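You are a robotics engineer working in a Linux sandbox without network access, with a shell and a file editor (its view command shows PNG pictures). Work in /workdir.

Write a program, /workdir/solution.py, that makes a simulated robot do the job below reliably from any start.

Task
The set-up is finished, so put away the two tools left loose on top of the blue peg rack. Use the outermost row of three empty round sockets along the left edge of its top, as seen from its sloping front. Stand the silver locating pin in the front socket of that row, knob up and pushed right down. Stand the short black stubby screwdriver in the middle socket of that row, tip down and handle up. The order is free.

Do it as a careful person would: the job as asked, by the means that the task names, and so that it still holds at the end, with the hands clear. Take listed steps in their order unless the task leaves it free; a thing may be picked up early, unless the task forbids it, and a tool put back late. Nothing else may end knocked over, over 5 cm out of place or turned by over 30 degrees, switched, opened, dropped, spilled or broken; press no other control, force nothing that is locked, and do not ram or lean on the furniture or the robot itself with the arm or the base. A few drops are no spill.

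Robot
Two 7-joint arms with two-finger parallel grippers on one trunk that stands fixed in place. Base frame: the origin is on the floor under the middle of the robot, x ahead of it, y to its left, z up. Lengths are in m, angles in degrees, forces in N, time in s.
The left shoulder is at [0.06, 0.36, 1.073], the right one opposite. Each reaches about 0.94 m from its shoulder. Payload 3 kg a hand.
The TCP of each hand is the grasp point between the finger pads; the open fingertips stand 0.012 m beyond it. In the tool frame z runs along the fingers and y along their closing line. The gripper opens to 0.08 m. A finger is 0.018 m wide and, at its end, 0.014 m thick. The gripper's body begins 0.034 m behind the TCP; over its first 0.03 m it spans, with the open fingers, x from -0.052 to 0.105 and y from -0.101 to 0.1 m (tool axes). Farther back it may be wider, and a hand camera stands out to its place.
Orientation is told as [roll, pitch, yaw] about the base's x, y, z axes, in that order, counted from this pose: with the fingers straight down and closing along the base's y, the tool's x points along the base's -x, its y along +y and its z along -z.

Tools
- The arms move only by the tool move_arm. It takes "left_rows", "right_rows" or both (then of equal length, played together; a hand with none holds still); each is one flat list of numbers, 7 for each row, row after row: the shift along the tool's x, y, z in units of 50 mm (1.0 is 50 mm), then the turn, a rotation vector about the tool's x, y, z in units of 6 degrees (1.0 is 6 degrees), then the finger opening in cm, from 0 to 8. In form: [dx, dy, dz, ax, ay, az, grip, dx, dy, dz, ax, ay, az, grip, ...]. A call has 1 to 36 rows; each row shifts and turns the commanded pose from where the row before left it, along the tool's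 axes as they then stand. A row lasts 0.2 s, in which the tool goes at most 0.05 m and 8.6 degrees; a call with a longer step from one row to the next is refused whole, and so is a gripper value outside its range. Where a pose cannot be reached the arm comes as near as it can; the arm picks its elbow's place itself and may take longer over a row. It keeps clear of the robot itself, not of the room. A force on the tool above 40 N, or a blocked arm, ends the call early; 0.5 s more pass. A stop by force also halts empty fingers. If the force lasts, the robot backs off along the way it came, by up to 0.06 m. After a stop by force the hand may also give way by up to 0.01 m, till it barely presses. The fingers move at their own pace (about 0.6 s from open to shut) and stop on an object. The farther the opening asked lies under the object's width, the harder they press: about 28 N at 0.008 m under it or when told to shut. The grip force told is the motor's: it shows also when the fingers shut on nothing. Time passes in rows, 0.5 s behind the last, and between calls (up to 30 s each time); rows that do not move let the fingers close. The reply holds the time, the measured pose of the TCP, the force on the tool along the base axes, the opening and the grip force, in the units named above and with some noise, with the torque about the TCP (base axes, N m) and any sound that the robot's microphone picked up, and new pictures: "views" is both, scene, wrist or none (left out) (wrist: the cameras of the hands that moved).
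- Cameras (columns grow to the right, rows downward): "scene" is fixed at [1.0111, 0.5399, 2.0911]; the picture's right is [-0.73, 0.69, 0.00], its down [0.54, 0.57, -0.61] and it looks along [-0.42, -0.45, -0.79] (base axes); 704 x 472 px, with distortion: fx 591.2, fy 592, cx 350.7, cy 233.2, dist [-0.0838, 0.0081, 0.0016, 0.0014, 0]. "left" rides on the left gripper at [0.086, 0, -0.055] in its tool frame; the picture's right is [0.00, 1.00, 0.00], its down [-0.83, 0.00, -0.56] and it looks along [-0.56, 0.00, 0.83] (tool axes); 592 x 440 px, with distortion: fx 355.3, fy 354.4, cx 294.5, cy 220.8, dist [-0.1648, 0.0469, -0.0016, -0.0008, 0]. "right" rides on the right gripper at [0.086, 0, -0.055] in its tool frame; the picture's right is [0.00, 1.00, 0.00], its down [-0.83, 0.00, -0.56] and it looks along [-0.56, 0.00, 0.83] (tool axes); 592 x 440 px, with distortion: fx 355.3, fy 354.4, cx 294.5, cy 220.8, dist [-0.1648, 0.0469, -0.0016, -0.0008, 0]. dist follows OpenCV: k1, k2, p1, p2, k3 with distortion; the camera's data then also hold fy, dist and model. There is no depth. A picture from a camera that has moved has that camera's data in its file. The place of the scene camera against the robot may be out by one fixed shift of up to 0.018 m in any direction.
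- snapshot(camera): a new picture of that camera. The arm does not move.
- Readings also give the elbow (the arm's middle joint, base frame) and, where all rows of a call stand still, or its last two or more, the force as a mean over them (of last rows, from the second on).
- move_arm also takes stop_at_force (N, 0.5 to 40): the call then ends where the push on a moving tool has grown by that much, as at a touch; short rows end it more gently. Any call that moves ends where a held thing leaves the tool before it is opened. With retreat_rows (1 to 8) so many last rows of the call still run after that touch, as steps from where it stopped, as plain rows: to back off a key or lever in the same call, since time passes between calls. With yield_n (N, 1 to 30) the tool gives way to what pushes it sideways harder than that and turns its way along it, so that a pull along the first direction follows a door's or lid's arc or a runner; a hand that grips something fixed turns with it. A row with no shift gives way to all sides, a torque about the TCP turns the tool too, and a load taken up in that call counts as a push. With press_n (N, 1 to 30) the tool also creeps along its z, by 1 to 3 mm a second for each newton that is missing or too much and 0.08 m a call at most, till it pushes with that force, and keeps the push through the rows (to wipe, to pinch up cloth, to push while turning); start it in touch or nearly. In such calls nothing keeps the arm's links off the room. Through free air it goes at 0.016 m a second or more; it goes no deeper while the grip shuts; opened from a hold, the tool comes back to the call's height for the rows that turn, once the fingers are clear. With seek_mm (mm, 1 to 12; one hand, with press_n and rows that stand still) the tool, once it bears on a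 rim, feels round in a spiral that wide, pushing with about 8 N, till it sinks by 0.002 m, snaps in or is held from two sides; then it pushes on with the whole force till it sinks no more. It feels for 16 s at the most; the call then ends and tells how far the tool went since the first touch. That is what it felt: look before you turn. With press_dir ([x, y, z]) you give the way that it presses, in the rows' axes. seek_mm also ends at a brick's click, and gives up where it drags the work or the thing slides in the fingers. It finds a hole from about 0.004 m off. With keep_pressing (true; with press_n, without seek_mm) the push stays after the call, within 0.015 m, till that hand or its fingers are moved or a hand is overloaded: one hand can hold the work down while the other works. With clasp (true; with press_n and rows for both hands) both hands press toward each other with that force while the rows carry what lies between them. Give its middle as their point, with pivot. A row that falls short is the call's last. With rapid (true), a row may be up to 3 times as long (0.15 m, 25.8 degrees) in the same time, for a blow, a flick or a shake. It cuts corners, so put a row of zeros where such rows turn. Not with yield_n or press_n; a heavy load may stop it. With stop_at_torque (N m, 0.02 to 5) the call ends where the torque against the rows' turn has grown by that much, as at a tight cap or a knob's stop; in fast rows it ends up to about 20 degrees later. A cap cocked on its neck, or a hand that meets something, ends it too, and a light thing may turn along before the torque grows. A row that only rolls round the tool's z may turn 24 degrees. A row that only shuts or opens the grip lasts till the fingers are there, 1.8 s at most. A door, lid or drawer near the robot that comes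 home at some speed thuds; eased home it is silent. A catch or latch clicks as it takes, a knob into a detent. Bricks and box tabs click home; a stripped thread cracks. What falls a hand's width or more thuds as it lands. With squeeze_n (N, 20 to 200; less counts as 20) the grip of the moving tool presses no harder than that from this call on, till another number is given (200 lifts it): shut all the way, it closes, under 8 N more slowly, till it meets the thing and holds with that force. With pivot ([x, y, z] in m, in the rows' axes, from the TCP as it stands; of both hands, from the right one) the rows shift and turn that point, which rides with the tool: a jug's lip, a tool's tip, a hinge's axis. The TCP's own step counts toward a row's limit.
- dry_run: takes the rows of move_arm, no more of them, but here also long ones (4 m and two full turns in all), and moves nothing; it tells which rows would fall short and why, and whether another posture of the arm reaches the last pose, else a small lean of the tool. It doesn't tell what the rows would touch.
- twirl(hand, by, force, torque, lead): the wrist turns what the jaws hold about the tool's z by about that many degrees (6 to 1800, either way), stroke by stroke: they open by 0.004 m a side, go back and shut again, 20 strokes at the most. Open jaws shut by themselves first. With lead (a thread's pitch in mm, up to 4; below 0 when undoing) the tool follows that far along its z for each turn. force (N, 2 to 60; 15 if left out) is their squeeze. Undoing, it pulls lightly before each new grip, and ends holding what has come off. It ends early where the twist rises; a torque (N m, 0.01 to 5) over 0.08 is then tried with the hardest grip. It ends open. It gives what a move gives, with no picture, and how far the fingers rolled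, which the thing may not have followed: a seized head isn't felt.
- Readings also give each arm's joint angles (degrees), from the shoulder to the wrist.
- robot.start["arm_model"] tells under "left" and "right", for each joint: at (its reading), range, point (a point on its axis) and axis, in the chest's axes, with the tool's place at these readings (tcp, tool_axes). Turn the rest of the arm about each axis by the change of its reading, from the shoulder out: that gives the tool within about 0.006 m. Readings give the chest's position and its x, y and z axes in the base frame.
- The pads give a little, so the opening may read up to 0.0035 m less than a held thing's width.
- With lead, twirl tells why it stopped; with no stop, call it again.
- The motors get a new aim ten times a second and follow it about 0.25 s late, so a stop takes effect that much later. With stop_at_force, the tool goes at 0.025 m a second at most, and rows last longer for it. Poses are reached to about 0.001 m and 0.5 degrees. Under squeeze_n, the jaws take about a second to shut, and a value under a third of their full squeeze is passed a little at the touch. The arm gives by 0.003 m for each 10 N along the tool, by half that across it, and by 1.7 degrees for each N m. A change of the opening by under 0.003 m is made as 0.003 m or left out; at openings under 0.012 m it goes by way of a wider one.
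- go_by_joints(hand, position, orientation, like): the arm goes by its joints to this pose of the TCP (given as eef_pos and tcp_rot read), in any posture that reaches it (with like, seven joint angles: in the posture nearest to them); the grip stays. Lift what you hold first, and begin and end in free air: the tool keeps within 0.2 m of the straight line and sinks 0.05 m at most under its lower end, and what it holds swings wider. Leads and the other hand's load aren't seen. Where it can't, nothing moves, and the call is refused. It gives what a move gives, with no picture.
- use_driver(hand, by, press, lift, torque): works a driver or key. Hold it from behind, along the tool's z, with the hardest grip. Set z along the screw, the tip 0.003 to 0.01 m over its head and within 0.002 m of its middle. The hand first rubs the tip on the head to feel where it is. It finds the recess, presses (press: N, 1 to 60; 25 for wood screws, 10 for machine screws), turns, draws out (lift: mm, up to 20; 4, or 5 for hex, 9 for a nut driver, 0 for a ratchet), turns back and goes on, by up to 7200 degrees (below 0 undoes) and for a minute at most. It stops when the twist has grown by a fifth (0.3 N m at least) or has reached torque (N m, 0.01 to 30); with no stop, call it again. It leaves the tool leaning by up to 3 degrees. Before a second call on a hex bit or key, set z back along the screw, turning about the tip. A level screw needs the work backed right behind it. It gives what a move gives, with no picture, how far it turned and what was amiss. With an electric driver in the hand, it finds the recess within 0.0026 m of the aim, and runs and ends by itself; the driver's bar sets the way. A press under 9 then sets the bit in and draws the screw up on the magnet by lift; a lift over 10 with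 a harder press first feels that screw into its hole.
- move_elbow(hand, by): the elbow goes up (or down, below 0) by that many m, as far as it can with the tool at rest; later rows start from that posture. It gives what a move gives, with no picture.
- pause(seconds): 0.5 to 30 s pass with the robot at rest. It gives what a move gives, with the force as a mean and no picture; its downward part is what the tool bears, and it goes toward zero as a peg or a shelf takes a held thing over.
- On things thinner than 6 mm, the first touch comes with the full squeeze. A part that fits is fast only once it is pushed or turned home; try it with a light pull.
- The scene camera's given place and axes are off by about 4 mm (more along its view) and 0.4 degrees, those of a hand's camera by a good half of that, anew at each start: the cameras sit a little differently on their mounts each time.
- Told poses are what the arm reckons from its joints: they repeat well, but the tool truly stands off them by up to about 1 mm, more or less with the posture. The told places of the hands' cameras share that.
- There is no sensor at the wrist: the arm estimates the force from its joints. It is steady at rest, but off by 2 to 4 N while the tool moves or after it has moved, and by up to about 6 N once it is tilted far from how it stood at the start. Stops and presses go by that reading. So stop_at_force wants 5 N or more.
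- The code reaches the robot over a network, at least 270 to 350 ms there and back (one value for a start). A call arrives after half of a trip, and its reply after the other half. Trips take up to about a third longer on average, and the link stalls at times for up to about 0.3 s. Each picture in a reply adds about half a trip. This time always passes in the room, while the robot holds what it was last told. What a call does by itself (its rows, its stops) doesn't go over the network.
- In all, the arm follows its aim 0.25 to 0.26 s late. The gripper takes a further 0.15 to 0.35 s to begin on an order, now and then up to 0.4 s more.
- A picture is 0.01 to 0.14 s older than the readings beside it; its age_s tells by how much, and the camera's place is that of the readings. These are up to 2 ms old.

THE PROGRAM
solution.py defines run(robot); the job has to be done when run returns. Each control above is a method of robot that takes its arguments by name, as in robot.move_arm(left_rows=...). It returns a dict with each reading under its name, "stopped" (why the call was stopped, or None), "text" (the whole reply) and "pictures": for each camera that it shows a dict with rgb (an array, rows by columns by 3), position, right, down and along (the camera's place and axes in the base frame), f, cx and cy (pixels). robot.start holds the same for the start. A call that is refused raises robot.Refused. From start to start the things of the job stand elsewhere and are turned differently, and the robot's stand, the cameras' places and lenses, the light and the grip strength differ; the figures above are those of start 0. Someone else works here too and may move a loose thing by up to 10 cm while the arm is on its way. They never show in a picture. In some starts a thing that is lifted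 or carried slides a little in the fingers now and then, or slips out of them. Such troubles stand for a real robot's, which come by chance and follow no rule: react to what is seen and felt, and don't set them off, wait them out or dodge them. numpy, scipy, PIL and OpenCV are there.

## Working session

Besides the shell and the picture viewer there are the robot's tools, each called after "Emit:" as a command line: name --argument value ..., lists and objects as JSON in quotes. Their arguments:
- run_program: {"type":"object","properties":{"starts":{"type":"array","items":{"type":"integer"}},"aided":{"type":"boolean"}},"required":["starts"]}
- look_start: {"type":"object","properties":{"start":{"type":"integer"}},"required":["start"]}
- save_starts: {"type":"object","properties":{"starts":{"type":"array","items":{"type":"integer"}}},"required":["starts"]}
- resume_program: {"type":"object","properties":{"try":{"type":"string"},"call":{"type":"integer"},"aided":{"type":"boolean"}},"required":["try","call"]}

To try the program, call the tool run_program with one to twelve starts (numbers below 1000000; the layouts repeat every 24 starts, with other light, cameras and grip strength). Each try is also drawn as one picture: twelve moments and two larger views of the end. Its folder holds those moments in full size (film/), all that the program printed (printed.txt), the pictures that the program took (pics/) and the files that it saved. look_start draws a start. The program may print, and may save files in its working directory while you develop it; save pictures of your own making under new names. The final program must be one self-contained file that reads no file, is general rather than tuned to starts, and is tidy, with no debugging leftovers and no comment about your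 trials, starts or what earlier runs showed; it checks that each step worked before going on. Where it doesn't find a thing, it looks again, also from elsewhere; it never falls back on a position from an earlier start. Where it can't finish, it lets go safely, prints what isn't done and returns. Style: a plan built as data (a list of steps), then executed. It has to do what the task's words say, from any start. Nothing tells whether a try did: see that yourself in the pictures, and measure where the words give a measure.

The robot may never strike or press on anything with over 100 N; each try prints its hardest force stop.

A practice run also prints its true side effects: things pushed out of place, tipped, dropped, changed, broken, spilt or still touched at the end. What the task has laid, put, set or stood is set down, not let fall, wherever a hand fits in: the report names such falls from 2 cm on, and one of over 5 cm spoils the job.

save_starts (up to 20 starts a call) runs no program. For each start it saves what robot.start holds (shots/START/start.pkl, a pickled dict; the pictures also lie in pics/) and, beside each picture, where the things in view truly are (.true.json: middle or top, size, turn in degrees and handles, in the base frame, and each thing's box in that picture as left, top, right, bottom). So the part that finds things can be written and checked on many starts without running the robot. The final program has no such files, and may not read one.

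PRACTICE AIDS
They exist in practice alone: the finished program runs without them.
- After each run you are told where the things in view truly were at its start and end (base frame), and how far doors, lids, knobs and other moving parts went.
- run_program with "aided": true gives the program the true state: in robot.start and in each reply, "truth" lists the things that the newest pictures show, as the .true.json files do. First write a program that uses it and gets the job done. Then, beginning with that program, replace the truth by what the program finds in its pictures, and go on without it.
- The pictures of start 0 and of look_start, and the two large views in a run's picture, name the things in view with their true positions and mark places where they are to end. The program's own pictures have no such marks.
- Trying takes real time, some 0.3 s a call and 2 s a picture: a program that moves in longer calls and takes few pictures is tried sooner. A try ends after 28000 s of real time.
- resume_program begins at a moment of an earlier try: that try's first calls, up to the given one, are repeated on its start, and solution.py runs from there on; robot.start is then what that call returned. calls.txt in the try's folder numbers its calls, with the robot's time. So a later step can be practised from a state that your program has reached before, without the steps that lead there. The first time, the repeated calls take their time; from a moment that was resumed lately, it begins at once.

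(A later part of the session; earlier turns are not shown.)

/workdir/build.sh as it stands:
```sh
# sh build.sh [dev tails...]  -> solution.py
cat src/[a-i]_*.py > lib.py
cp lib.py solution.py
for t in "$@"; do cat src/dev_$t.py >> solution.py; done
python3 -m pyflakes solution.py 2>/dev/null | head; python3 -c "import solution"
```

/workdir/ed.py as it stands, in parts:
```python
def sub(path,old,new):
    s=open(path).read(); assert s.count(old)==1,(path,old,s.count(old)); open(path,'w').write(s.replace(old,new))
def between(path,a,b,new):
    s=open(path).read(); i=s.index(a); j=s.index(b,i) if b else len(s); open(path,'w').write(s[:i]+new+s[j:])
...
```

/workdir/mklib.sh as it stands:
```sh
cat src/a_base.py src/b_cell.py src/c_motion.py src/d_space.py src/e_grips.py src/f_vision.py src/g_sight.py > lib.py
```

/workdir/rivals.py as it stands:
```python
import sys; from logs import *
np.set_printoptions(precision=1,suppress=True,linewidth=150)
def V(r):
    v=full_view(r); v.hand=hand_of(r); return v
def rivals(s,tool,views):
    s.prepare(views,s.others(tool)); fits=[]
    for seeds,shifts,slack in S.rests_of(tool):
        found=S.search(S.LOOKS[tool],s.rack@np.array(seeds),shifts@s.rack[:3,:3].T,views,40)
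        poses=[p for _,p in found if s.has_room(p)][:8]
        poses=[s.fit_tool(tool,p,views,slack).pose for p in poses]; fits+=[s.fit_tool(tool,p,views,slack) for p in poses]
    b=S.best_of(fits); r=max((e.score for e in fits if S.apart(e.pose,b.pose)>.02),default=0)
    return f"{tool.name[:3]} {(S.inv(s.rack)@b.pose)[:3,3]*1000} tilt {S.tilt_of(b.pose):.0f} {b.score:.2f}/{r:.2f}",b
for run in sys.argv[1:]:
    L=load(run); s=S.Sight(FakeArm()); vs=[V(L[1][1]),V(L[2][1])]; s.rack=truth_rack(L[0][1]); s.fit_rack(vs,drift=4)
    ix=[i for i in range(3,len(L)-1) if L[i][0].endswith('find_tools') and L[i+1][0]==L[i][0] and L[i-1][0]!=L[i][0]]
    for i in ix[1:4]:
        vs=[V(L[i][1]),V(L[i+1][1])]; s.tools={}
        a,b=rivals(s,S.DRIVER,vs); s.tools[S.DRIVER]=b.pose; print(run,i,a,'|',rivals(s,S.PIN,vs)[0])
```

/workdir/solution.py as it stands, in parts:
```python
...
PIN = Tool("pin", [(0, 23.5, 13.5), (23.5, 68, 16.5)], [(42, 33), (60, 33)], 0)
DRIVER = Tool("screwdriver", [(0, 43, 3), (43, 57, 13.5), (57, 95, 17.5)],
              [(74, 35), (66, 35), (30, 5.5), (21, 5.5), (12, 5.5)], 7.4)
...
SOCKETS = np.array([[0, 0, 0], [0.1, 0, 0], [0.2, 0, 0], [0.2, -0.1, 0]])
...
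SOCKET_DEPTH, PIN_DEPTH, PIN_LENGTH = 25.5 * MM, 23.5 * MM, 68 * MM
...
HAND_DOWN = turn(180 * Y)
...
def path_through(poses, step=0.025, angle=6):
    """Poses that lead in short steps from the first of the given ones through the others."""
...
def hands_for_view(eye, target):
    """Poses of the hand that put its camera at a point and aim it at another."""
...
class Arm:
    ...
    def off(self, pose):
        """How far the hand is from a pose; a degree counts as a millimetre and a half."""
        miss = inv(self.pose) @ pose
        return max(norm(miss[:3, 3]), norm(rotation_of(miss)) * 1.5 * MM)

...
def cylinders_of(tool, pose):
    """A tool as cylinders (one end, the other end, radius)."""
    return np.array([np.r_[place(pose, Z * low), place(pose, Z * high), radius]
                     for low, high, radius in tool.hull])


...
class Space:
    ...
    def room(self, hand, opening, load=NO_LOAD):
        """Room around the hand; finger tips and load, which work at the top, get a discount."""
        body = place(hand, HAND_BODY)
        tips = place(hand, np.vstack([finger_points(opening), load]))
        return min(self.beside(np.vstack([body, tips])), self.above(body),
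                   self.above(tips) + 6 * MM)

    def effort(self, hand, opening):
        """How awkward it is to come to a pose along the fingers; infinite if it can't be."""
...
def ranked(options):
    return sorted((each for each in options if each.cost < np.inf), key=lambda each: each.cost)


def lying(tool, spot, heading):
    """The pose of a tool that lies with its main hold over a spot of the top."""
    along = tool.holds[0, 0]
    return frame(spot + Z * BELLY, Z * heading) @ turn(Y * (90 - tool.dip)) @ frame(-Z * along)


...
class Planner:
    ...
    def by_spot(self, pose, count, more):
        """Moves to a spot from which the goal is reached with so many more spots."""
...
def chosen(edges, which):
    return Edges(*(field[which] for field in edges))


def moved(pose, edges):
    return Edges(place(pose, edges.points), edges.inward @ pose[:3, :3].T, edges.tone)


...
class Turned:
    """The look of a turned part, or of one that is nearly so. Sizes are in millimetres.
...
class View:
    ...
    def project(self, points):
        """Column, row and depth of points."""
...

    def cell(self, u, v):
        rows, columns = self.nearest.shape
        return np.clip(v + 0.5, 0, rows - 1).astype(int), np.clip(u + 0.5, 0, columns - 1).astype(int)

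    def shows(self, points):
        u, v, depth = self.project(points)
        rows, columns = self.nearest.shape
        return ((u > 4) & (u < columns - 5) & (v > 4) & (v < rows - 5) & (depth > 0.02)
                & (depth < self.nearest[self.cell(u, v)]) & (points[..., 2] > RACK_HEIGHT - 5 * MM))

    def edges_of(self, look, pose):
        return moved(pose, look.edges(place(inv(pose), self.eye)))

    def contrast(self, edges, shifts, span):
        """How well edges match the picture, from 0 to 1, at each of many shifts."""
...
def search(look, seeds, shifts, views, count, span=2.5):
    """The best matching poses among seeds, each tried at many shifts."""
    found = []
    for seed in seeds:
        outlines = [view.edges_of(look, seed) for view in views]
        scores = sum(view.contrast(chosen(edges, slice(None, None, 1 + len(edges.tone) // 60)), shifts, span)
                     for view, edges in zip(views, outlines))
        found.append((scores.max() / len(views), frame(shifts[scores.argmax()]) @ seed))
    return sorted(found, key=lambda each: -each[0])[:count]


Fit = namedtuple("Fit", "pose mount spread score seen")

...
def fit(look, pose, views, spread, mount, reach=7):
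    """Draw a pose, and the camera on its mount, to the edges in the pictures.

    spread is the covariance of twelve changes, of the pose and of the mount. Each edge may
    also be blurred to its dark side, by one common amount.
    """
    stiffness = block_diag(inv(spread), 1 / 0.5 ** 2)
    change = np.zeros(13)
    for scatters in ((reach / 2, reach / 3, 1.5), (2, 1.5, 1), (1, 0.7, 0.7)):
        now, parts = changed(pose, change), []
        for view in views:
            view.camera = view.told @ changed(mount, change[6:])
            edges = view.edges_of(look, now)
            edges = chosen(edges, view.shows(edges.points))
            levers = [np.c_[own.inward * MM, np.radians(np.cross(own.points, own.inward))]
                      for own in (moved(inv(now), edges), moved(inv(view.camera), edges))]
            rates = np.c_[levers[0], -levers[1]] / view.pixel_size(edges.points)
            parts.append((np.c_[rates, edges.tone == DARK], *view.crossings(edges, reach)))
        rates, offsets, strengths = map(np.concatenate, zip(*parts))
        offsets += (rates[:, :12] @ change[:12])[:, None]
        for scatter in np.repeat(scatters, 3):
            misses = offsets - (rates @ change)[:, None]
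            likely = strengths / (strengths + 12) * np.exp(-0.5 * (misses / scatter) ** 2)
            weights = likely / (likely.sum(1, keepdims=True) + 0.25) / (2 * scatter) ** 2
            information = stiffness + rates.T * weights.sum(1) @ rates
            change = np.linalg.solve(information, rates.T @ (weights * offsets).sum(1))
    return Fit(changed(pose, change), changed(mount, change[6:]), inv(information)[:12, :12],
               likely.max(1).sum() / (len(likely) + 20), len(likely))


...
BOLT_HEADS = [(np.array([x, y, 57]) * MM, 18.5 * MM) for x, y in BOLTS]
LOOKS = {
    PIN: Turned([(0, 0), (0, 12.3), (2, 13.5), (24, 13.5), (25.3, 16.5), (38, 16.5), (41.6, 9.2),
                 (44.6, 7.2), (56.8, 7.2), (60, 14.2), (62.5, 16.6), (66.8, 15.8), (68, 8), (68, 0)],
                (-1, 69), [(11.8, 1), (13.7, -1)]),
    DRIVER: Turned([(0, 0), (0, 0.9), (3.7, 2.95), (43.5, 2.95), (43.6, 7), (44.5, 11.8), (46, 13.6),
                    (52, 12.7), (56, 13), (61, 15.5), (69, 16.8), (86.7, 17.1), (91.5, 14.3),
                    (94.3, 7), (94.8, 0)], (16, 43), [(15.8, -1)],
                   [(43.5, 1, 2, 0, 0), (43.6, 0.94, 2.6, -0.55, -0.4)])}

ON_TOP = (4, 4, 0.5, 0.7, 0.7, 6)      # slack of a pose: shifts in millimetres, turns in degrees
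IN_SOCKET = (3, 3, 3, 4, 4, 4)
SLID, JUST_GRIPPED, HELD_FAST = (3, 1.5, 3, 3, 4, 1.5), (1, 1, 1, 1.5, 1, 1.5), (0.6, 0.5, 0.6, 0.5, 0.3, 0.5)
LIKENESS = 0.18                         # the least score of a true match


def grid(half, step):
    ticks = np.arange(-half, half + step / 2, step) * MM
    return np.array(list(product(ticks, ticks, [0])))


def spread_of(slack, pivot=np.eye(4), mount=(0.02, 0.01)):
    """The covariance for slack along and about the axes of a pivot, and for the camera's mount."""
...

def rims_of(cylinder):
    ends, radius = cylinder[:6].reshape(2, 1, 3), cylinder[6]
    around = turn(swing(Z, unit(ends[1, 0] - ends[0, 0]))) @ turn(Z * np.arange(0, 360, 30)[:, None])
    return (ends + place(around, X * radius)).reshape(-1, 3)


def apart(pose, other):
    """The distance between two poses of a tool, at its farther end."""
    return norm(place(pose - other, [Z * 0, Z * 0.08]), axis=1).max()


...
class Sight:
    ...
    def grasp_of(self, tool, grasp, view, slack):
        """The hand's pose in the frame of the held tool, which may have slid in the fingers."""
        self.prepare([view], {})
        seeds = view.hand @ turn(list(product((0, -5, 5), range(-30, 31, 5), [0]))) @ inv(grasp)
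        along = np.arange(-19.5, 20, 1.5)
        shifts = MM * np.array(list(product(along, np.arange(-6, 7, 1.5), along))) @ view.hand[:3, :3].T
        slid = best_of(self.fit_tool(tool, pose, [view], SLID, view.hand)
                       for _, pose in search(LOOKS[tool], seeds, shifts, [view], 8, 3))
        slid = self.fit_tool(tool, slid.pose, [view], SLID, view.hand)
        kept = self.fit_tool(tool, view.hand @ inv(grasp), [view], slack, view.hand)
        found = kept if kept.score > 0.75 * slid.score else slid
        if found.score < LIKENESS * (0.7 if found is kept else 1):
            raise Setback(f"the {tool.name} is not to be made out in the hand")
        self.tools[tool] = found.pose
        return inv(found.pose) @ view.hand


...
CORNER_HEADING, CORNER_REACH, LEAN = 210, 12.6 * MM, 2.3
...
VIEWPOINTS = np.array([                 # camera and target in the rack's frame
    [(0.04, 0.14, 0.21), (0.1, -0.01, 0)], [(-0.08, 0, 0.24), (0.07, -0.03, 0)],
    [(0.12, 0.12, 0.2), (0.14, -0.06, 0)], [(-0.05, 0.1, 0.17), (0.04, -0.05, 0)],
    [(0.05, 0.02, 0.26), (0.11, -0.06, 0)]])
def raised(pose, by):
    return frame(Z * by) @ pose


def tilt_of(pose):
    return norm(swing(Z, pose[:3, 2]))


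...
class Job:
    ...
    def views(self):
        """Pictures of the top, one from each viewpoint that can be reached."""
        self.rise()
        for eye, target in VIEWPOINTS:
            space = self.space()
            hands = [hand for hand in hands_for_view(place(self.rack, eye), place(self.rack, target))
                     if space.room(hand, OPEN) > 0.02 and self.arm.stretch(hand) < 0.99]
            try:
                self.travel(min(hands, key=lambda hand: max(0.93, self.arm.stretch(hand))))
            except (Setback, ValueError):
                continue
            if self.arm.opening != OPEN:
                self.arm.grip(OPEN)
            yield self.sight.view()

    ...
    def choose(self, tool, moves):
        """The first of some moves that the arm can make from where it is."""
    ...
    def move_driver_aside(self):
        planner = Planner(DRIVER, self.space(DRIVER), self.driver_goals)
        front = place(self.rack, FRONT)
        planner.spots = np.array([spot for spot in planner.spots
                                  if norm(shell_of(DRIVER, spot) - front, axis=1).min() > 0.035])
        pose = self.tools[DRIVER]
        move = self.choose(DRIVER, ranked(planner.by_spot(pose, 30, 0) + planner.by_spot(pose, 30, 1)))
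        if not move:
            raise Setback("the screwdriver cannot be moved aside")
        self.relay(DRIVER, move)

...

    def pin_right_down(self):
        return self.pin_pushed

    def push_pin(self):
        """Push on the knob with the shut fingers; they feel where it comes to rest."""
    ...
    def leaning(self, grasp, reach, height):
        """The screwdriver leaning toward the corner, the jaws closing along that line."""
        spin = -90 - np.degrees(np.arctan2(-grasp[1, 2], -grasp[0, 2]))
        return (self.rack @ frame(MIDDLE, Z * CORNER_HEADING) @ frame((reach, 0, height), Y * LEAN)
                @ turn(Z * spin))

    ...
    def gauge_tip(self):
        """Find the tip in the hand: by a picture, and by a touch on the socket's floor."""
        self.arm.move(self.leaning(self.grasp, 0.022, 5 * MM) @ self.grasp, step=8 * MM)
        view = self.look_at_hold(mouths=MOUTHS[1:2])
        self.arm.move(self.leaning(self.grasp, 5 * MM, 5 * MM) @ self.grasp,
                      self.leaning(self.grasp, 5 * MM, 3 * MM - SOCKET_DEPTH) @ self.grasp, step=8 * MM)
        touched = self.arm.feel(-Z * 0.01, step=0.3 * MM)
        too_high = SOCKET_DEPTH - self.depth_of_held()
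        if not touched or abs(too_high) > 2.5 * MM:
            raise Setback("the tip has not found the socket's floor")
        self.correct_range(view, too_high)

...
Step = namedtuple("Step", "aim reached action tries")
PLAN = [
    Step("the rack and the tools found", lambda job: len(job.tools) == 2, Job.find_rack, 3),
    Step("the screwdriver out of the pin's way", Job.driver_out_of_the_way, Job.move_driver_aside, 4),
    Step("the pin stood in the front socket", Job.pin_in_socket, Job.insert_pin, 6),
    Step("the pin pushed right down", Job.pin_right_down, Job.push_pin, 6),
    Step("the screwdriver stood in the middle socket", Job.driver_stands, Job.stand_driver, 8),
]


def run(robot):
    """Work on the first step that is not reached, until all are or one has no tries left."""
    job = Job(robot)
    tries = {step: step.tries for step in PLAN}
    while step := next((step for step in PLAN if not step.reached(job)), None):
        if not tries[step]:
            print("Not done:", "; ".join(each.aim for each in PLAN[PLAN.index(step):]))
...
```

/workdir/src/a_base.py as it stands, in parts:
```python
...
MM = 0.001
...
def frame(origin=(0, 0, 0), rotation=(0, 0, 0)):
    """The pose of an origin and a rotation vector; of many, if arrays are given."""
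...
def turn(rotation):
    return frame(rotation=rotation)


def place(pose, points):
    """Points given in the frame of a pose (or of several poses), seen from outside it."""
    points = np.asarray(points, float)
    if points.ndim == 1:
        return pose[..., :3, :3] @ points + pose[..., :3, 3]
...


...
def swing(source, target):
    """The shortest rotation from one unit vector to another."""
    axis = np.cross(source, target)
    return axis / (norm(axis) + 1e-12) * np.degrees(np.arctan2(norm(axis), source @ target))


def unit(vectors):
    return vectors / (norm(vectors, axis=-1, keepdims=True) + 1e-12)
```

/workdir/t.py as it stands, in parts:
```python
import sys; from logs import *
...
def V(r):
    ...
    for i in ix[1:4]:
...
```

```bash
cd /workdir && cat src/dev_log.py ed.py tr.py; ls
```

```text
# ---- dev logging
import pickle, time, functools
np.set_printoptions(precision=2, suppress=True, linewidth=170)
FOUND=[]; LOG=[]; STACK=[]; CALLS=[0]
class Spy:
    def __init__(s,robot): s.r=robot; s.start=robot.start; s.Refused=robot.Refused; LOG.append(('start',{k:v for k,v in robot.start.items() if k!='text'}))
    def move_arm(s,**k): CALLS[0]+=1; s.last=s.r.move_arm(**k); return s.last
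    def dry_run(s,**k): return s.r.dry_run(**k)
    def pause(s,**k): CALLS[0]+=1; return s.r.pause(**k)
    def snapshot(s,**k):
        CALLS[0]+=1; r=s.r.snapshot(**k); s.shot=r; LOG.append(('/'.join(STACK),{k:v for k,v in {**getattr(s,'last',s.start),**r}.items() if k!='text'})); return r
def brief(job,p):
    l=inv(job.rack)@p; return f"{(l[:3,3]*1000).round(1)} tilt {tilt_of(l):.1f} to {np.degrees(np.arctan2(l[1,2],l[0,2]))%360:.0f}"
def traced(name,after=None):
    f=getattr(Job,name)
    @functools.wraps(f)
    def g(job,*a,**k):
        STACK.append(name)
        try:
            r=f(job,*a,**k)
            if after: print(f"[{CALLS[0]} p{len(LOG)-1}]",name,after(job,r,*a))
            return r
        finally: STACK.pop()
    setattr(Job,name,g)
def both(job,*a): return ' | '.join(t.name[:3]+' '+brief(job,p) for t,p in job.tools.items())+' '+' '.join(FOUND.pop(0) for _ in FOUND[:])
traced('find_tools',both); traced('find_rack',lambda j,r:f'{(j.rack[:3,3]*1000).round(1)} mount {(j.sight.mount[:3,3]*1000).round(1)}')
traced('choose',lambda j,m,t,_: m and f'{m.cost:.1f} {m.final} {numbers_of(j.tools[t]@m.grip.grasp)[3:].round()} hold {m.grip.grasp[2,3]*1000:.0f} '+('' if m.final else brief(j,m.goal)))
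SC=[]
_ft=Sight.fit_tool
def fit_tool(s,*a,**k): f=_ft(s,*a,**k); SC.append(round(f.score,2)); return f
Sight.fit_tool=fit_tool
def hold(j,*a):
    g=inv(j.grasp); return f"{(g[:3,3]*1000).round(1)} pitch {np.degrees(np.arctan2(-g[0,2],-g[2,2])):.1f} roll {g[1,2]*57.3:.1f} slid/kept {SC[-2]}/{SC[-1]}"
def corner(job,*a):
    l=inv(job.rack@frame(MIDDLE,Z*CORNER_HEADING))@job.arm.pose@inv(job.grasp)
    return f"T{(l[:3,3]*1000).round(1)} rim{(place(l,Z*.026)[:2]*1000).round(1)} lean{(l[:2,2]*57.3).round(1)} F{job.arm.force.round(1)}"
traced('take',lambda j,r,*a:f"w {j.arm.width:.4f} score {max(SC[-2:])}"); traced('look_at_hold',hold); traced('gauge_tip',hold); traced('lean_into_corner',corner)
traced('correct_range',lambda j,r,v,t:f'{t*1000:.1f} '+brief(j,j.held_pose)); traced('enter_socket',lambda j,r:brief(j,j.held_pose)); traced('push_pin',lambda j,r:f"{j.pin_pushed} felt {j.felt:.1f} "+brief(j,j.tools[PIN])+f" {max(SC[-2:])}")
traced('insert_pin',lambda j,r:brief(j,j.tools[PIN])+f" {max(SC[-2:])}"); traced('relay',lambda j,r,*a:brief(j,j.tools[DRIVER]))
for n in ('stand_driver','put_aside','move_driver_aside'): traced(n)
_feel=Arm.feel
def feel(arm,shift,force=7,**k):
    r=_feel(arm,shift,force,**k)
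    if force==31: Job.felt=(1.05+PIN_LENGTH-place(arm.pose,Z*FINGERTIP)[2])*1000
    return r
Arm.feel=feel
_find=Sight.find
def find(s,tool,views):
    n=len(SC); r=_find(s,tool,views); FOUND.append(f"{tool.name[:3]}{len(views)}:{max(SC[n:])}{'' if r else '?'}"); return r
Sight.find=find
JOBS=[]; traced('__init__',lambda j,*a:JOBS.append(j))
PLAN=[s._replace(action=getattr(Job,s.action.__name__)) for s in PLAN]
_run=run
def run(robot):
    import contextlib,io,sys,traceback
    out=io.StringIO()
    try:
        with contextlib.redirect_stdout(out):
            try: main(Spy(robot))
            except Exception: print(traceback.format_exc())
    finally:
        pickle.dump(LOG,open('log.pkl','wb')); open('trace.txt','w').write(out.getvalue())
        print(''.join(l for l in out.getvalue().splitlines(True) if not l.startswith('[')))
main=_run
def sub(path,old,new):
    s=open(path).read(); assert s.count(old)==1,(path,old,s.count(old)); open(path,'w').write(s.replace(old,new))
def between(path,a,b,new):
    s=open(path).read(); i=s.index(a); j=s.index(b,i) if b else len(s); open(path,'w').write(s[:i]+new+s[j:])
g='src/g_sight.py'; h='src/h_job.py'; e='src/e_grips.py'; d='src/dev_log.py'; c='src/c_motion.py'; sp='src/d_space.py'; f='src/f_vision.py'; pl='src/i_plan.py'; b='src/b_cell.py'
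# python3 tr.py run i j k ... : truth at these pictures and a sheet
import sys; from logs import *
L=load(sys.argv[1]); ix=[int(a) for a in sys.argv[2:]]; o=truth_rack(L[0][1])[:3,3] if any(t['name']=='front end socket' for t in L[0][1]['truth']) else 0
for i in ix:
    t,r=L[i]; print(i,t,round(r['left_gripper_width'],4),[(q['name'][:3],((np.array(q['centre'])-o)*1000).round().tolist(),q['tilt'],q['yaw']) for q in r.get('truth',[]) if 'locating' in q['name'] or 'stubby' in q['name']])
sheet([L[i][1]['pictures']['left']['rgb'] for i in ix],min(3,len(ix)),'m.png',0.75)
build.sh
build_dev.sh
cal.npy
cal.py
cam.py
ed.py
exp.py
exp2.py
f1.txt
f2.txt
fake.py
lg.py
lib.py
logs.py
m.png
m_left0.png
m_left1.png
m_scene0.png
m_scene1.png
mklib.sh
mont.py
old_collect.py
pics
rect.py
rivals.py
rp.py
runs
shots
solution.py
src
start0
study.py
t.py
tab.py
tab2.py
tr.py
xlib.py
z.png
```

```bash
cd /workdir && sh build.sh && awk 'length>100{print FILENAME":"FNR": "$0}' src/[a-i]_*.py; grep -n "\.seen\|FINGERTIP\|CAMERA\b" src/[a-i]_*.py rp.py rivals.py | head -20; python3 -m pyflakes solution.py; python3 -m pycodestyle --version
```

```text
src/f_vision.py:53:         self.profile, self.metal, self.borders = np.array(profile) * MM, np.array(metal) * MM, borders
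src/f_vision.py:82:         return (size < np.interp(probes[..., 2], *self.profile.T, left=0, right=0) - 0.1 * MM).any(1)
src/f_vision.py:133:         return (self.focal[0] * (x * gain + p1 * mixed + p2 * (square + 2 * x * x)) + self.centre[0],
src/f_vision.py:134:                 self.focal[1] * (y * gain + p2 * mixed + p1 * (square + 2 * y * y)) + self.centre[1],
src/f_vision.py:151:         return np.clip(v + 0.5, 0, rows - 1).astype(int), np.clip(u + 0.5, 0, columns - 1).astype(int)
src/f_vision.py:166:         inner, outer = (self.tones[(*self.cell(*self.project(points + side * step)[:2]), edges.tone)]
src/f_vision.py:176:         tone = map_coordinates(self.tones, [v, u, edges.tone[:, None] + 0 * u], order=1, mode="nearest")
src/f_vision.py:180:         place_of = offsets[1:-4] + 0.75 + 0.25 * (before - after) / np.minimum(before - 2 * peak + after, -1e-3)
src/f_vision.py:190:         scores = sum(view.contrast(chosen(edges, slice(None, None, 1 + len(edges.tone) // 60)), shifts, span)
src/g_sight.py:9:                  (44.6, 7.2), (56.8, 7.2), (60, 14.2), (62.5, 16.6), (66.8, 15.8), (68, 8), (68, 0)],
src/g_sight.py:11:     DRIVER: Turned([(0, 0), (0, 0.9), (3.7, 2.95), (43.5, 2.95), (43.6, 7), (44.5, 11.8), (46, 13.6),
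src/g_sight.py:18: SLID, JUST_GRIPPED, HELD_FAST = (3, 1.5, 3, 3, 4, 1.5), (1, 1, 1, 1.5, 1, 1.5), (0.6, 0.5, 0.6, 0.5, 0.3, 0.5)
src/g_sight.py:39:     yield [lying(tool, tile, heading) for tile in tiles for heading in headings], grid(30, 3), ON_TOP
src/g_sight.py:47:                for tilt, depth in ((2, 26), (42, 24), (50, 17), (60, 9), (68, 3))], grid(13.5, 3), IN_SOCKET
src/g_sight.py:52:     around = turn(swing(Z, unit(ends[1, 0] - ends[0, 0]))) @ turn(Z * np.arange(0, 360, 30)[:, None])
src/g_sight.py:84:         bodies += [rims_of(each) for tool, pose in tools.items() for each in cylinders_of(tool, pose)]
src/g_sight.py:131:         if best.score < (0.75 * LIKENESS if unmoved else max([LIKENESS, *np.multiply(rivals, 1.3)])):
src/g_sight.py:152:         shifts = MM * np.array(list(product(along, np.arange(-6, 7, 1.5), along))) @ view.hand[:3, :3].T
src/h_job.py:80:         ways.sort(key=lambda way: -min(4 * MM, *(space.room(pose, opening) for pose in path_through(way, 0.01))))
src/h_job.py:91:             hands = [hand for hand in hands_for_view(place(self.rack, eye), place(self.rack, target))
src/h_job.py:262:         move = self.choose(DRIVER, ranked(planner.by_spot(pose, 30, 0) + planner.by_spot(pose, 30, 1)))
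src/h_job.py:308:         hand = min(hands, key=lambda hand: space.effort(hand, 0) + space.effort(raised(hand, -0.015), 0)
src/h_job.py:332:         return [self.leaning(grasp, CORNER_REACH - SOCKET_DEPTH * np.tan(np.radians(LEAN)), -SOCKET_DEPTH)]
src/h_job.py:343:                       self.leaning(self.grasp, 5 * MM, 3 * MM - SOCKET_DEPTH) @ self.grasp, step=8 * MM)
src/i_plan.py:8:     Step("the screwdriver out of the pin's way", Job.driver_out_of_the_way, Job.move_driver_aside, 4),
src/c_motion.py:5:CAMERA = frame((0.086, 0, -0.055), -34 * Y) @ turn(90 * Z)     # in the hand's frame
src/c_motion.py:6:OPEN, FINGERTIP = 0.08, 0.012
src/c_motion.py:60:    return [camera @ turn(Z * roll) @ inv(CAMERA) for roll in (0, 20, -20, 40, -40, 60, -60)]
src/h_job.py:305:        tips = frame(-Z * FINGERTIP)
src/h_job.py:314:        depth = self.rack[2, 3] + PIN_LENGTH - place(self.arm.pose, Z * FINGERTIP)[2]
python3.13: No module named pyflakes
python3.13: No module named pycodestyle
```

```bash
cd /workdir && cp -r src src_ctx5 && cat > /tmp/e1.py <<'EOF'
import sys; sys.path.insert(0,'/workdir')
from ed import *
a='src/a_base.py'
sub(a,"+ 1e-12)\n\n\n","+ 1e-12)\n\n\n") if False else None
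# ---- vision
sub(f,"""        self.profile, self.metal, self.borders = np.array(profile) * MM, np.array(metal) * MM, borders
""","""        self.profile, self.metal = np.array(profile) * MM, np.array(metal) * MM
        self.borders = borders
""")
sub(f,"""        return (size < np.interp(probes[..., 2], *self.profile.T, left=0, right=0) - 0.1 * MM).any(1)
""","""        surface = np.interp(probes[..., 2], *self.profile.T, left=0, right=0)
        return (size < surface - 0.1 * MM).any(1)
""")
sub(f,"""        return (self.focal[0] * (x * gain + p1 * mixed + p2 * (square + 2 * x * x)) + self.centre[0],
                self.focal[1] * (y * gain + p2 * mixed + p1 * (square + 2 * y * y)) + self.centre[1],
                depth)
""","""        u = x * gain + p1 * mixed + p2 * (square + 2 * x * x)
        v = y * gain + p2 * mixed + p1 * (square + 2 * y * y)
        return self.focal[0] * u + self.centre[0], self.focal[1] * v + self.centre[1], depth
""")
sub(f,"""    def cell(self, u, v):
        rows, columns = self.nearest.shape
        return np.clip(v + 0.5, 0, rows - 1).astype(int), np.clip(u + 0.5, 0, columns - 1).astype(int)

    def shows(self, points):
""","""    def cell(self, u, v):
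        \"\"\"Row and column of the nearest pixel.\"\"\"
        return tuple(np.clip(at + 0.5, 0, size - 1).astype(int)
                     for at, size in zip((v, u), self.nearest.shape))

    def tone_at(self, points, tone):
        return self.tones[(*self.cell(*self.project(points)[:2]), tone)]

    def shows(self, points):
        \"\"\"Whether points lie in the picture, with nothing in front of them.\"\"\"
""")
sub(f,"""        inner, outer = (self.tones[(*self.cell(*self.project(points + side * step)[:2]), edges.tone)]
                        for side in (1, -1))
        rise = inner - outer
""","""        rise = self.tone_at(points + step, edges.tone) - self.tone_at(points - step, edges.tone)
""")
sub(f,"""        tone = map_coordinates(self.tones, [v, u, edges.tone[:, None] + 0 * u], order=1, mode="nearest")
""","""        cells = np.broadcast_arrays(v, u, edges.tone[:, None])
        tone = map_coordinates(self.tones, cells, order=1, mode="nearest")
""")
sub(f,"""        place_of = offsets[1:-4] + 0.75 + 0.25 * (before - after) / np.minimum(before - 2 * peak + after, -1e-3)
        best = np.argsort(-strength, axis=1)[:, :3]
        return np.take_along_axis(place_of, best, 1), np.take_along_axis(strength, best, 1)
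""","""        bend = np.minimum(before - 2 * peak + after, -1e-3)
        summit = offsets[1:-4] + 0.75 + 0.25 * (before - after) / bend
        best = np.argsort(-strength, axis=1)[:, :3]
        return np.take_along_axis(summit, best, 1), np.take_along_axis(strength, best, 1)
""")
sub(f,"""        outlines = [view.edges_of(look, seed) for view in views]
        scores = sum(view.contrast(chosen(edges, slice(None, None, 1 + len(edges.tone) // 60)), shifts, span)
                     for view, edges in zip(views, outlines))
""","""        scores = sum(view.contrast(thinned(view.edges_of(look, seed)), shifts, span)
                     for view in views)
""")
sub(f,"""def moved(pose, edges):""","""def thinned(edges, most=60):
    return chosen(edges, slice(None, None, 1 + len(edges.tone) // most))


def moved(pose, edges):""")
sub(f,'"pose mount spread score seen"','"pose mount spread score"')
sub(f,"likely.max(1).sum() / (len(likely) + 20), len(likely))","likely.max(1).sum() / (len(likely) + 20))")
# ---- sight
between(g,"LOOKS = {","LIKENESS =","""LOOKS = {
    PIN: Turned(
        profile=[(0, 0), (0, 12.3), (2, 13.5), (24, 13.5), (25.3, 16.5), (38, 16.5), (41.6, 9.2),
                 (44.6, 7.2), (56.8, 7.2), (60, 14.2), (62.5, 16.6), (66.8, 15.8), (68, 8),
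                 (68, 0)],
        metal=(-1, 69), borders=[(11.8, 1), (13.7, -1)]),
    DRIVER: Turned(
        profile=[(0, 0), (0, 0.9), (3.7, 2.95), (43.5, 2.95), (43.6, 7), (44.5, 11.8), (46, 13.6),
                 (52, 12.7), (56, 13), (61, 15.5), (69, 16.8), (86.7, 17.1), (91.5, 14.3),
                 (94.3, 7), (94.8, 0)],
        metal=(16, 43), borders=[(15.8, -1)],
        sections=[(43.5, 1, 2, 0, 0), (43.6, 0.94, 2.6, -0.55, -0.4)])}

# The slack of a pose: three shifts in millimetres and three turns in degrees.
ON_TOP = (4, 4, 0.5, 0.7, 0.7, 6)
IN_SOCKET = (3, 3, 3, 4, 4, 4)
SLID = (3, 1.5, 3, 3, 4, 1.5)
JUST_GRIPPED = (1, 1, 1, 1.5, 1, 1.5)
HELD_FAST = (0.6, 0.5, 0.6, 0.5, 0.3, 0.5)

""")
between(g,"    yield [lying(tool, tile, heading)","def rims_of","""    poses = [lying(tool, tile, heading) for tile, heading in product(tiles, headings)]
    yield poses, grid(30, 3), ON_TOP
    if tool is PIN:
        yield frame(tiles), grid(30, 2), ON_TOP
        poses = [frame(socket - Z * depth * MM)
                 for socket, depth in product(SOCKETS, range(4, 25, 2))]
        yield poses, grid(0, 1), IN_SOCKET
    else:
        leans = (2, 26), (42, 24), (50, 17), (60, 9), (68, 3)
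        poses = [frame(socket - Z * depth * MM, Z * heading) @ turn(Y * tilt)
                 for socket, heading, (tilt, depth) in product(SOCKETS, headings, leans)]
        yield poses, grid(13.5, 3), IN_SOCKET


""")
between(g,"def rims_of","def apart","""def rims_of(cylinder):
    \"\"\"Points around both ends of a cylinder.\"\"\"
    ends, radius = cylinder[:6].reshape(2, 1, 3), cylinder[6]
    along = turn(swing(Z, unit(ends[1, 0] - ends[0, 0])))
    around = along @ turn(Z * np.arange(0, 360, 30)[:, None])
    return (ends + place(around, X * radius)).reshape(-1, 3)


""")
sub(g,"""        bodies += [rims_of(each) for tool, pose in tools.items() for each in cylinders_of(tool, pose)]
""","""        for tool, pose in tools.items():
            bodies += map(rims_of, cylinders_of(tool, pose))
""")
sub(g,"""        if best.score < (0.75 * LIKENESS if unmoved else max([LIKENESS, *np.multiply(rivals, 1.3)])):
""","""        needed = 0.75 * LIKENESS if unmoved else max(LIKENESS, 1.3 * max(rivals, default=0))
        if best.score < needed:
""")
sub(g,"""        along = np.arange(-19.5, 20, 1.5)
        shifts = MM * np.array(list(product(along, np.arange(-6, 7, 1.5), along))) @ view.hand[:3, :3].T
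""","""        along, across = np.arange(-19.5, 20, 1.5) * MM, np.arange(-6, 7, 1.5) * MM
        shifts = np.array(list(product(along, across, along))) @ view.hand[:3, :3].T
""")
# ---- job
sub(h,"""        ways.sort(key=lambda way: -min(4 * MM, *(space.room(pose, opening) for pose in path_through(way, 0.01))))
""","""        ways.sort(key=lambda way: -min(
            4 * MM, *(space.room(pose, opening) for pose in path_through(way, 0.01))))
""")
sub(h,"""        for eye, target in VIEWPOINTS:
            space = self.space()
            hands = [hand for hand in hands_for_view(place(self.rack, eye), place(self.rack, target))
""","""        for viewpoint in VIEWPOINTS:
            space = self.space()
            hands = [hand for hand in hands_for_view(*place(self.rack, viewpoint))
""")
sub(h,"""        pose = self.tools[DRIVER]
        move = self.choose(DRIVER, ranked(planner.by_spot(pose, 30, 0) + planner.by_spot(pose, 30, 1)))
""","""        pose = self.tools[DRIVER]
        moves = ranked(planner.by_spot(pose, 30, 0) + planner.by_spot(pose, 30, 1))
        move = self.choose(DRIVER, moves)
""")
sub(h,"""        hand = min(hands, key=lambda hand: space.effort(hand, 0) + space.effort(raised(hand, -0.015), 0)
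                   + tilt_of(hand @ HAND_DOWN) / 8 + self.arm.off(hand) * 4)
""","""        hand = min(hands, key=lambda hand: (
            space.effort(hand, 0) + space.effort(raised(hand, -0.015), 0)
            + tilt_of(hand @ HAND_DOWN) / 8 + self.arm.off(hand) * 4))
""")
sub(h,"""        return [self.leaning(grasp, CORNER_REACH - SOCKET_DEPTH * np.tan(np.radians(LEAN)), -SOCKET_DEPTH)]
""","""        reach = CORNER_REACH - SOCKET_DEPTH * np.tan(np.radians(LEAN))
        return [self.leaning(grasp, reach, -SOCKET_DEPTH)]
""")
sub(h,"""        self.arm.move(self.leaning(self.grasp, 5 * MM, 5 * MM) @ self.grasp,
                      self.leaning(self.grasp, 5 * MM, 3 * MM - SOCKET_DEPTH) @ self.grasp, step=8 * MM)
""","""        over, inside = (self.leaning(self.grasp, 5 * MM, height) @ self.grasp
                        for height in (5 * MM, 3 * MM - SOCKET_DEPTH))
        self.arm.move(over, inside, step=8 * MM)
""")
sub(h,"""    def pin_right_down(self):
        return self.pin_pushed

""","")
between(pl,"PLAN = [","def run","""PLAN = [
    Step("the rack and the tools found",
         reached=lambda job: len(job.tools) == 2, action=Job.find_rack, tries=4),
    Step("the screwdriver out of the pin's way",
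         reached=Job.driver_out_of_the_way, action=Job.move_driver_aside, tries=5),
    Step("the pin stood in the front socket",
         reached=Job.pin_in_socket, action=Job.insert_pin, tries=8),
    Step("the pin pushed right down",
         reached=lambda job: job.pin_pushed, action=Job.push_pin, tries=6),
    Step("the screwdriver stood in the middle socket",
         reached=Job.driver_stands, action=Job.stand_driver, tries=12),
]


""")
EOF
python3 /tmp/e1.py && sh build.sh && awk 'length>100{print FILENAME":"FNR": "$0}' src/[a-i]_*.py; python3 - <<'EOF'
import re
s=open('/workdir/solution.py').read()
for m in re.finditer(r'\n{4,}',s): print('blank run at line',s[:m.start()].count('\n')+1)
print(s.count('\n'))
# unused names
import ast
t=ast.parse(s)
defs=[n.name for n in ast.walk(t) if isinstance(n,(ast.FunctionDef,ast.ClassDef))]
defs+=[x.id for n in t.body if isinstance(n,ast.Assign) for tt in n.targets for x in ast.walk(tt) if isinstance(x,ast.Name)]
for d in set(defs):
    if len(re.findall(r'\b'+d+r'\b',s))<2: print('unused',d)
EOF
cat rp.py | head -40
```

```text
blank run at line 64
1271
unused run
import sys; from logs import *
np.set_printoptions(precision=1,suppress=True,linewidth=150)
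def V(r):
    v=full_view(r); v.hand=hand_of(r); return v
def replay(run,show=False):
    L=load(run); s=S.Sight(FakeArm()); true=truth_rack(L[0][1])
    vs=[V(L[1][1]),V(L[2][1])]; s.rack=true.copy(); s.rack=s.search_rack(vs)[1]; s.fit_rack(vs,drift=4)
    for t in (S.DRIVER,S.PIN): s.find(t,vs)
    print(run,'rack err',(s.rack[:3,3]-true[:3,3])*1000,'mount',s.mount[:3,3]*1000,(S.rotation_of(s.mount)*10).round()/10)
    ims=[]; n=0
    for i,(t,r) in enumerate(L):
        if i<3 or not t.startswith('insert_pin'): continue
        v=V(r)
        if t=='insert_pin/take':
            if n: break
            s.fit_rack([v]); s.confirm(S.PIN,[v]); g=None
        elif t=='insert_pin/look_at_hold':
            first=g is None
            if first: g=S.inv(s.tools[S.PIN])@S.raised(v.hand,-0.015)
            g=s.grasp_of(S.PIN,g,v,S.JUST_GRIPPED if first else S.HELD_FAST); s.fit_rack([v]); n+=1
            if not first and n==2:
                e=S.LOOKS[S.PIN]; v.camera=v.told@s.mount
                pts=np.vstack([v.edges_of(e,s.tools[S.PIN]).points,v.edges_of(S.Discs(S.MOUTHS[:1]),s.rack).points])
                ims.append(square(overlay(r['pictures']['left']['rgb'],v,pts,k=3),500))
        else: continue
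        tp=truth_pin(r); H=hand_of(r); hx=S.unit(H[:3,0]*(1,1,0)); B=np.array([hx,np.cross(S.Z,hx),S.Z])
        if tp is not None: print('  ',i,t[11:],'pin err',B@(s.tools[S.PIN][:3,3]-tp[:3,3])*1000,'rack err',B@(s.rack[:3,3]-true[:3,3])*1000,'rel',B@(s.tools[S.PIN][:3,3]-tp[:3,3]-s.rack[:3,3]+true[:3,3])*1000,'tilt',round(S.tilt_of(s.tools[S.PIN]),1))
    return ims
ims=sum((replay(r) for r in sys.argv[1:]),[]); sheet(ims,3,'m.png',1)
```

```bash
cd /workdir && python3 - <<'EOF'
s=open('src/a_base.py').read().rstrip('\n')+'\n'
open('src/a_base.py','w').write(s)
EOF
sh build.sh && python3 - <<'EOF'
import re
s=open('/workdir/solution.py').read()
print([s[:m.start()].count('\n')+1 for m in re.finditer(r'\n{4,}',s)], s.count('\n'), max(map(len,s.splitlines())))
EOF
sed -n 58,72p solution.py; diff <(cat src_ctx5/[a-i]_*.py) solution.py | grep -c '^[<>]'; ls runs | tail -5
```

```text
[] 1270 100
    """The shortest rotation from one unit vector to another."""
    axis = np.cross(source, target)
    return axis / (norm(axis) + 1e-12) * np.degrees(np.arctan2(norm(axis), source @ target))


def unit(vectors):
    return vectors / (norm(vectors, axis=-1, keepdims=True) + 1e-12)


# ------------------------------------------------------ the rack and the tools

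class Tool:
    """Sizes in millimetres. hull: cylinders (from, to, radius); holds: (where, width)."""

    def __init__(self, name, hull, holds, dip):
143
039_start7
039_start8
040_start9
041_start11
041_start9
```

```bash
cd /workdir && timeout 500 python3 rp.py 037_start3 037_start0 2>&1 | tail -12
```

```text
   3 take pin err [ 0.7 -0.4  1.3] rack err [ 0.2 -0.4  0.8] rel [ 0.5 -0.   0.5] tilt 0.6
   4 look_at_hold pin err [ 0.  -0.3  0.7] rack err [ 0.2 -0.4  0.7] rel [-0.2  0.   0. ] tilt 0.2
037_start0 rack err [ 0.4 -0.6 -2.1] mount [ 0.3  1.3 -0.2] [-0.1  0.1  0.1]
   3 take pin err [-0.7 -0.2 -1.1] rack err [-0.9 -0.1 -1. ] rel [ 0.2 -0.1 -0.1] tilt 0.2
   4 look_at_hold pin err [-0.2 -0.2 -0.2] rack err [-0.9 -0.3 -1.1] rel [0.6 0.1 0.9] tilt 0.4
Traceback (most recent call last):
  File "/workdir/rp.py", line 29, in <module>
    ims=sum((replay(r) for r in sys.argv[1:]),[]); sheet(ims,3,'m.png',1)
                                                   ~~~~~^^^^^^^^^^^^^^^^^
  File "/workdir/logs.py", line 6, in sheet
    h=max(i.shape[0] for i in ims); w=max(i.shape[1] for i in ims); rows=-(-len(ims)//cols)
ValueError: max() iterable argument is empty
```

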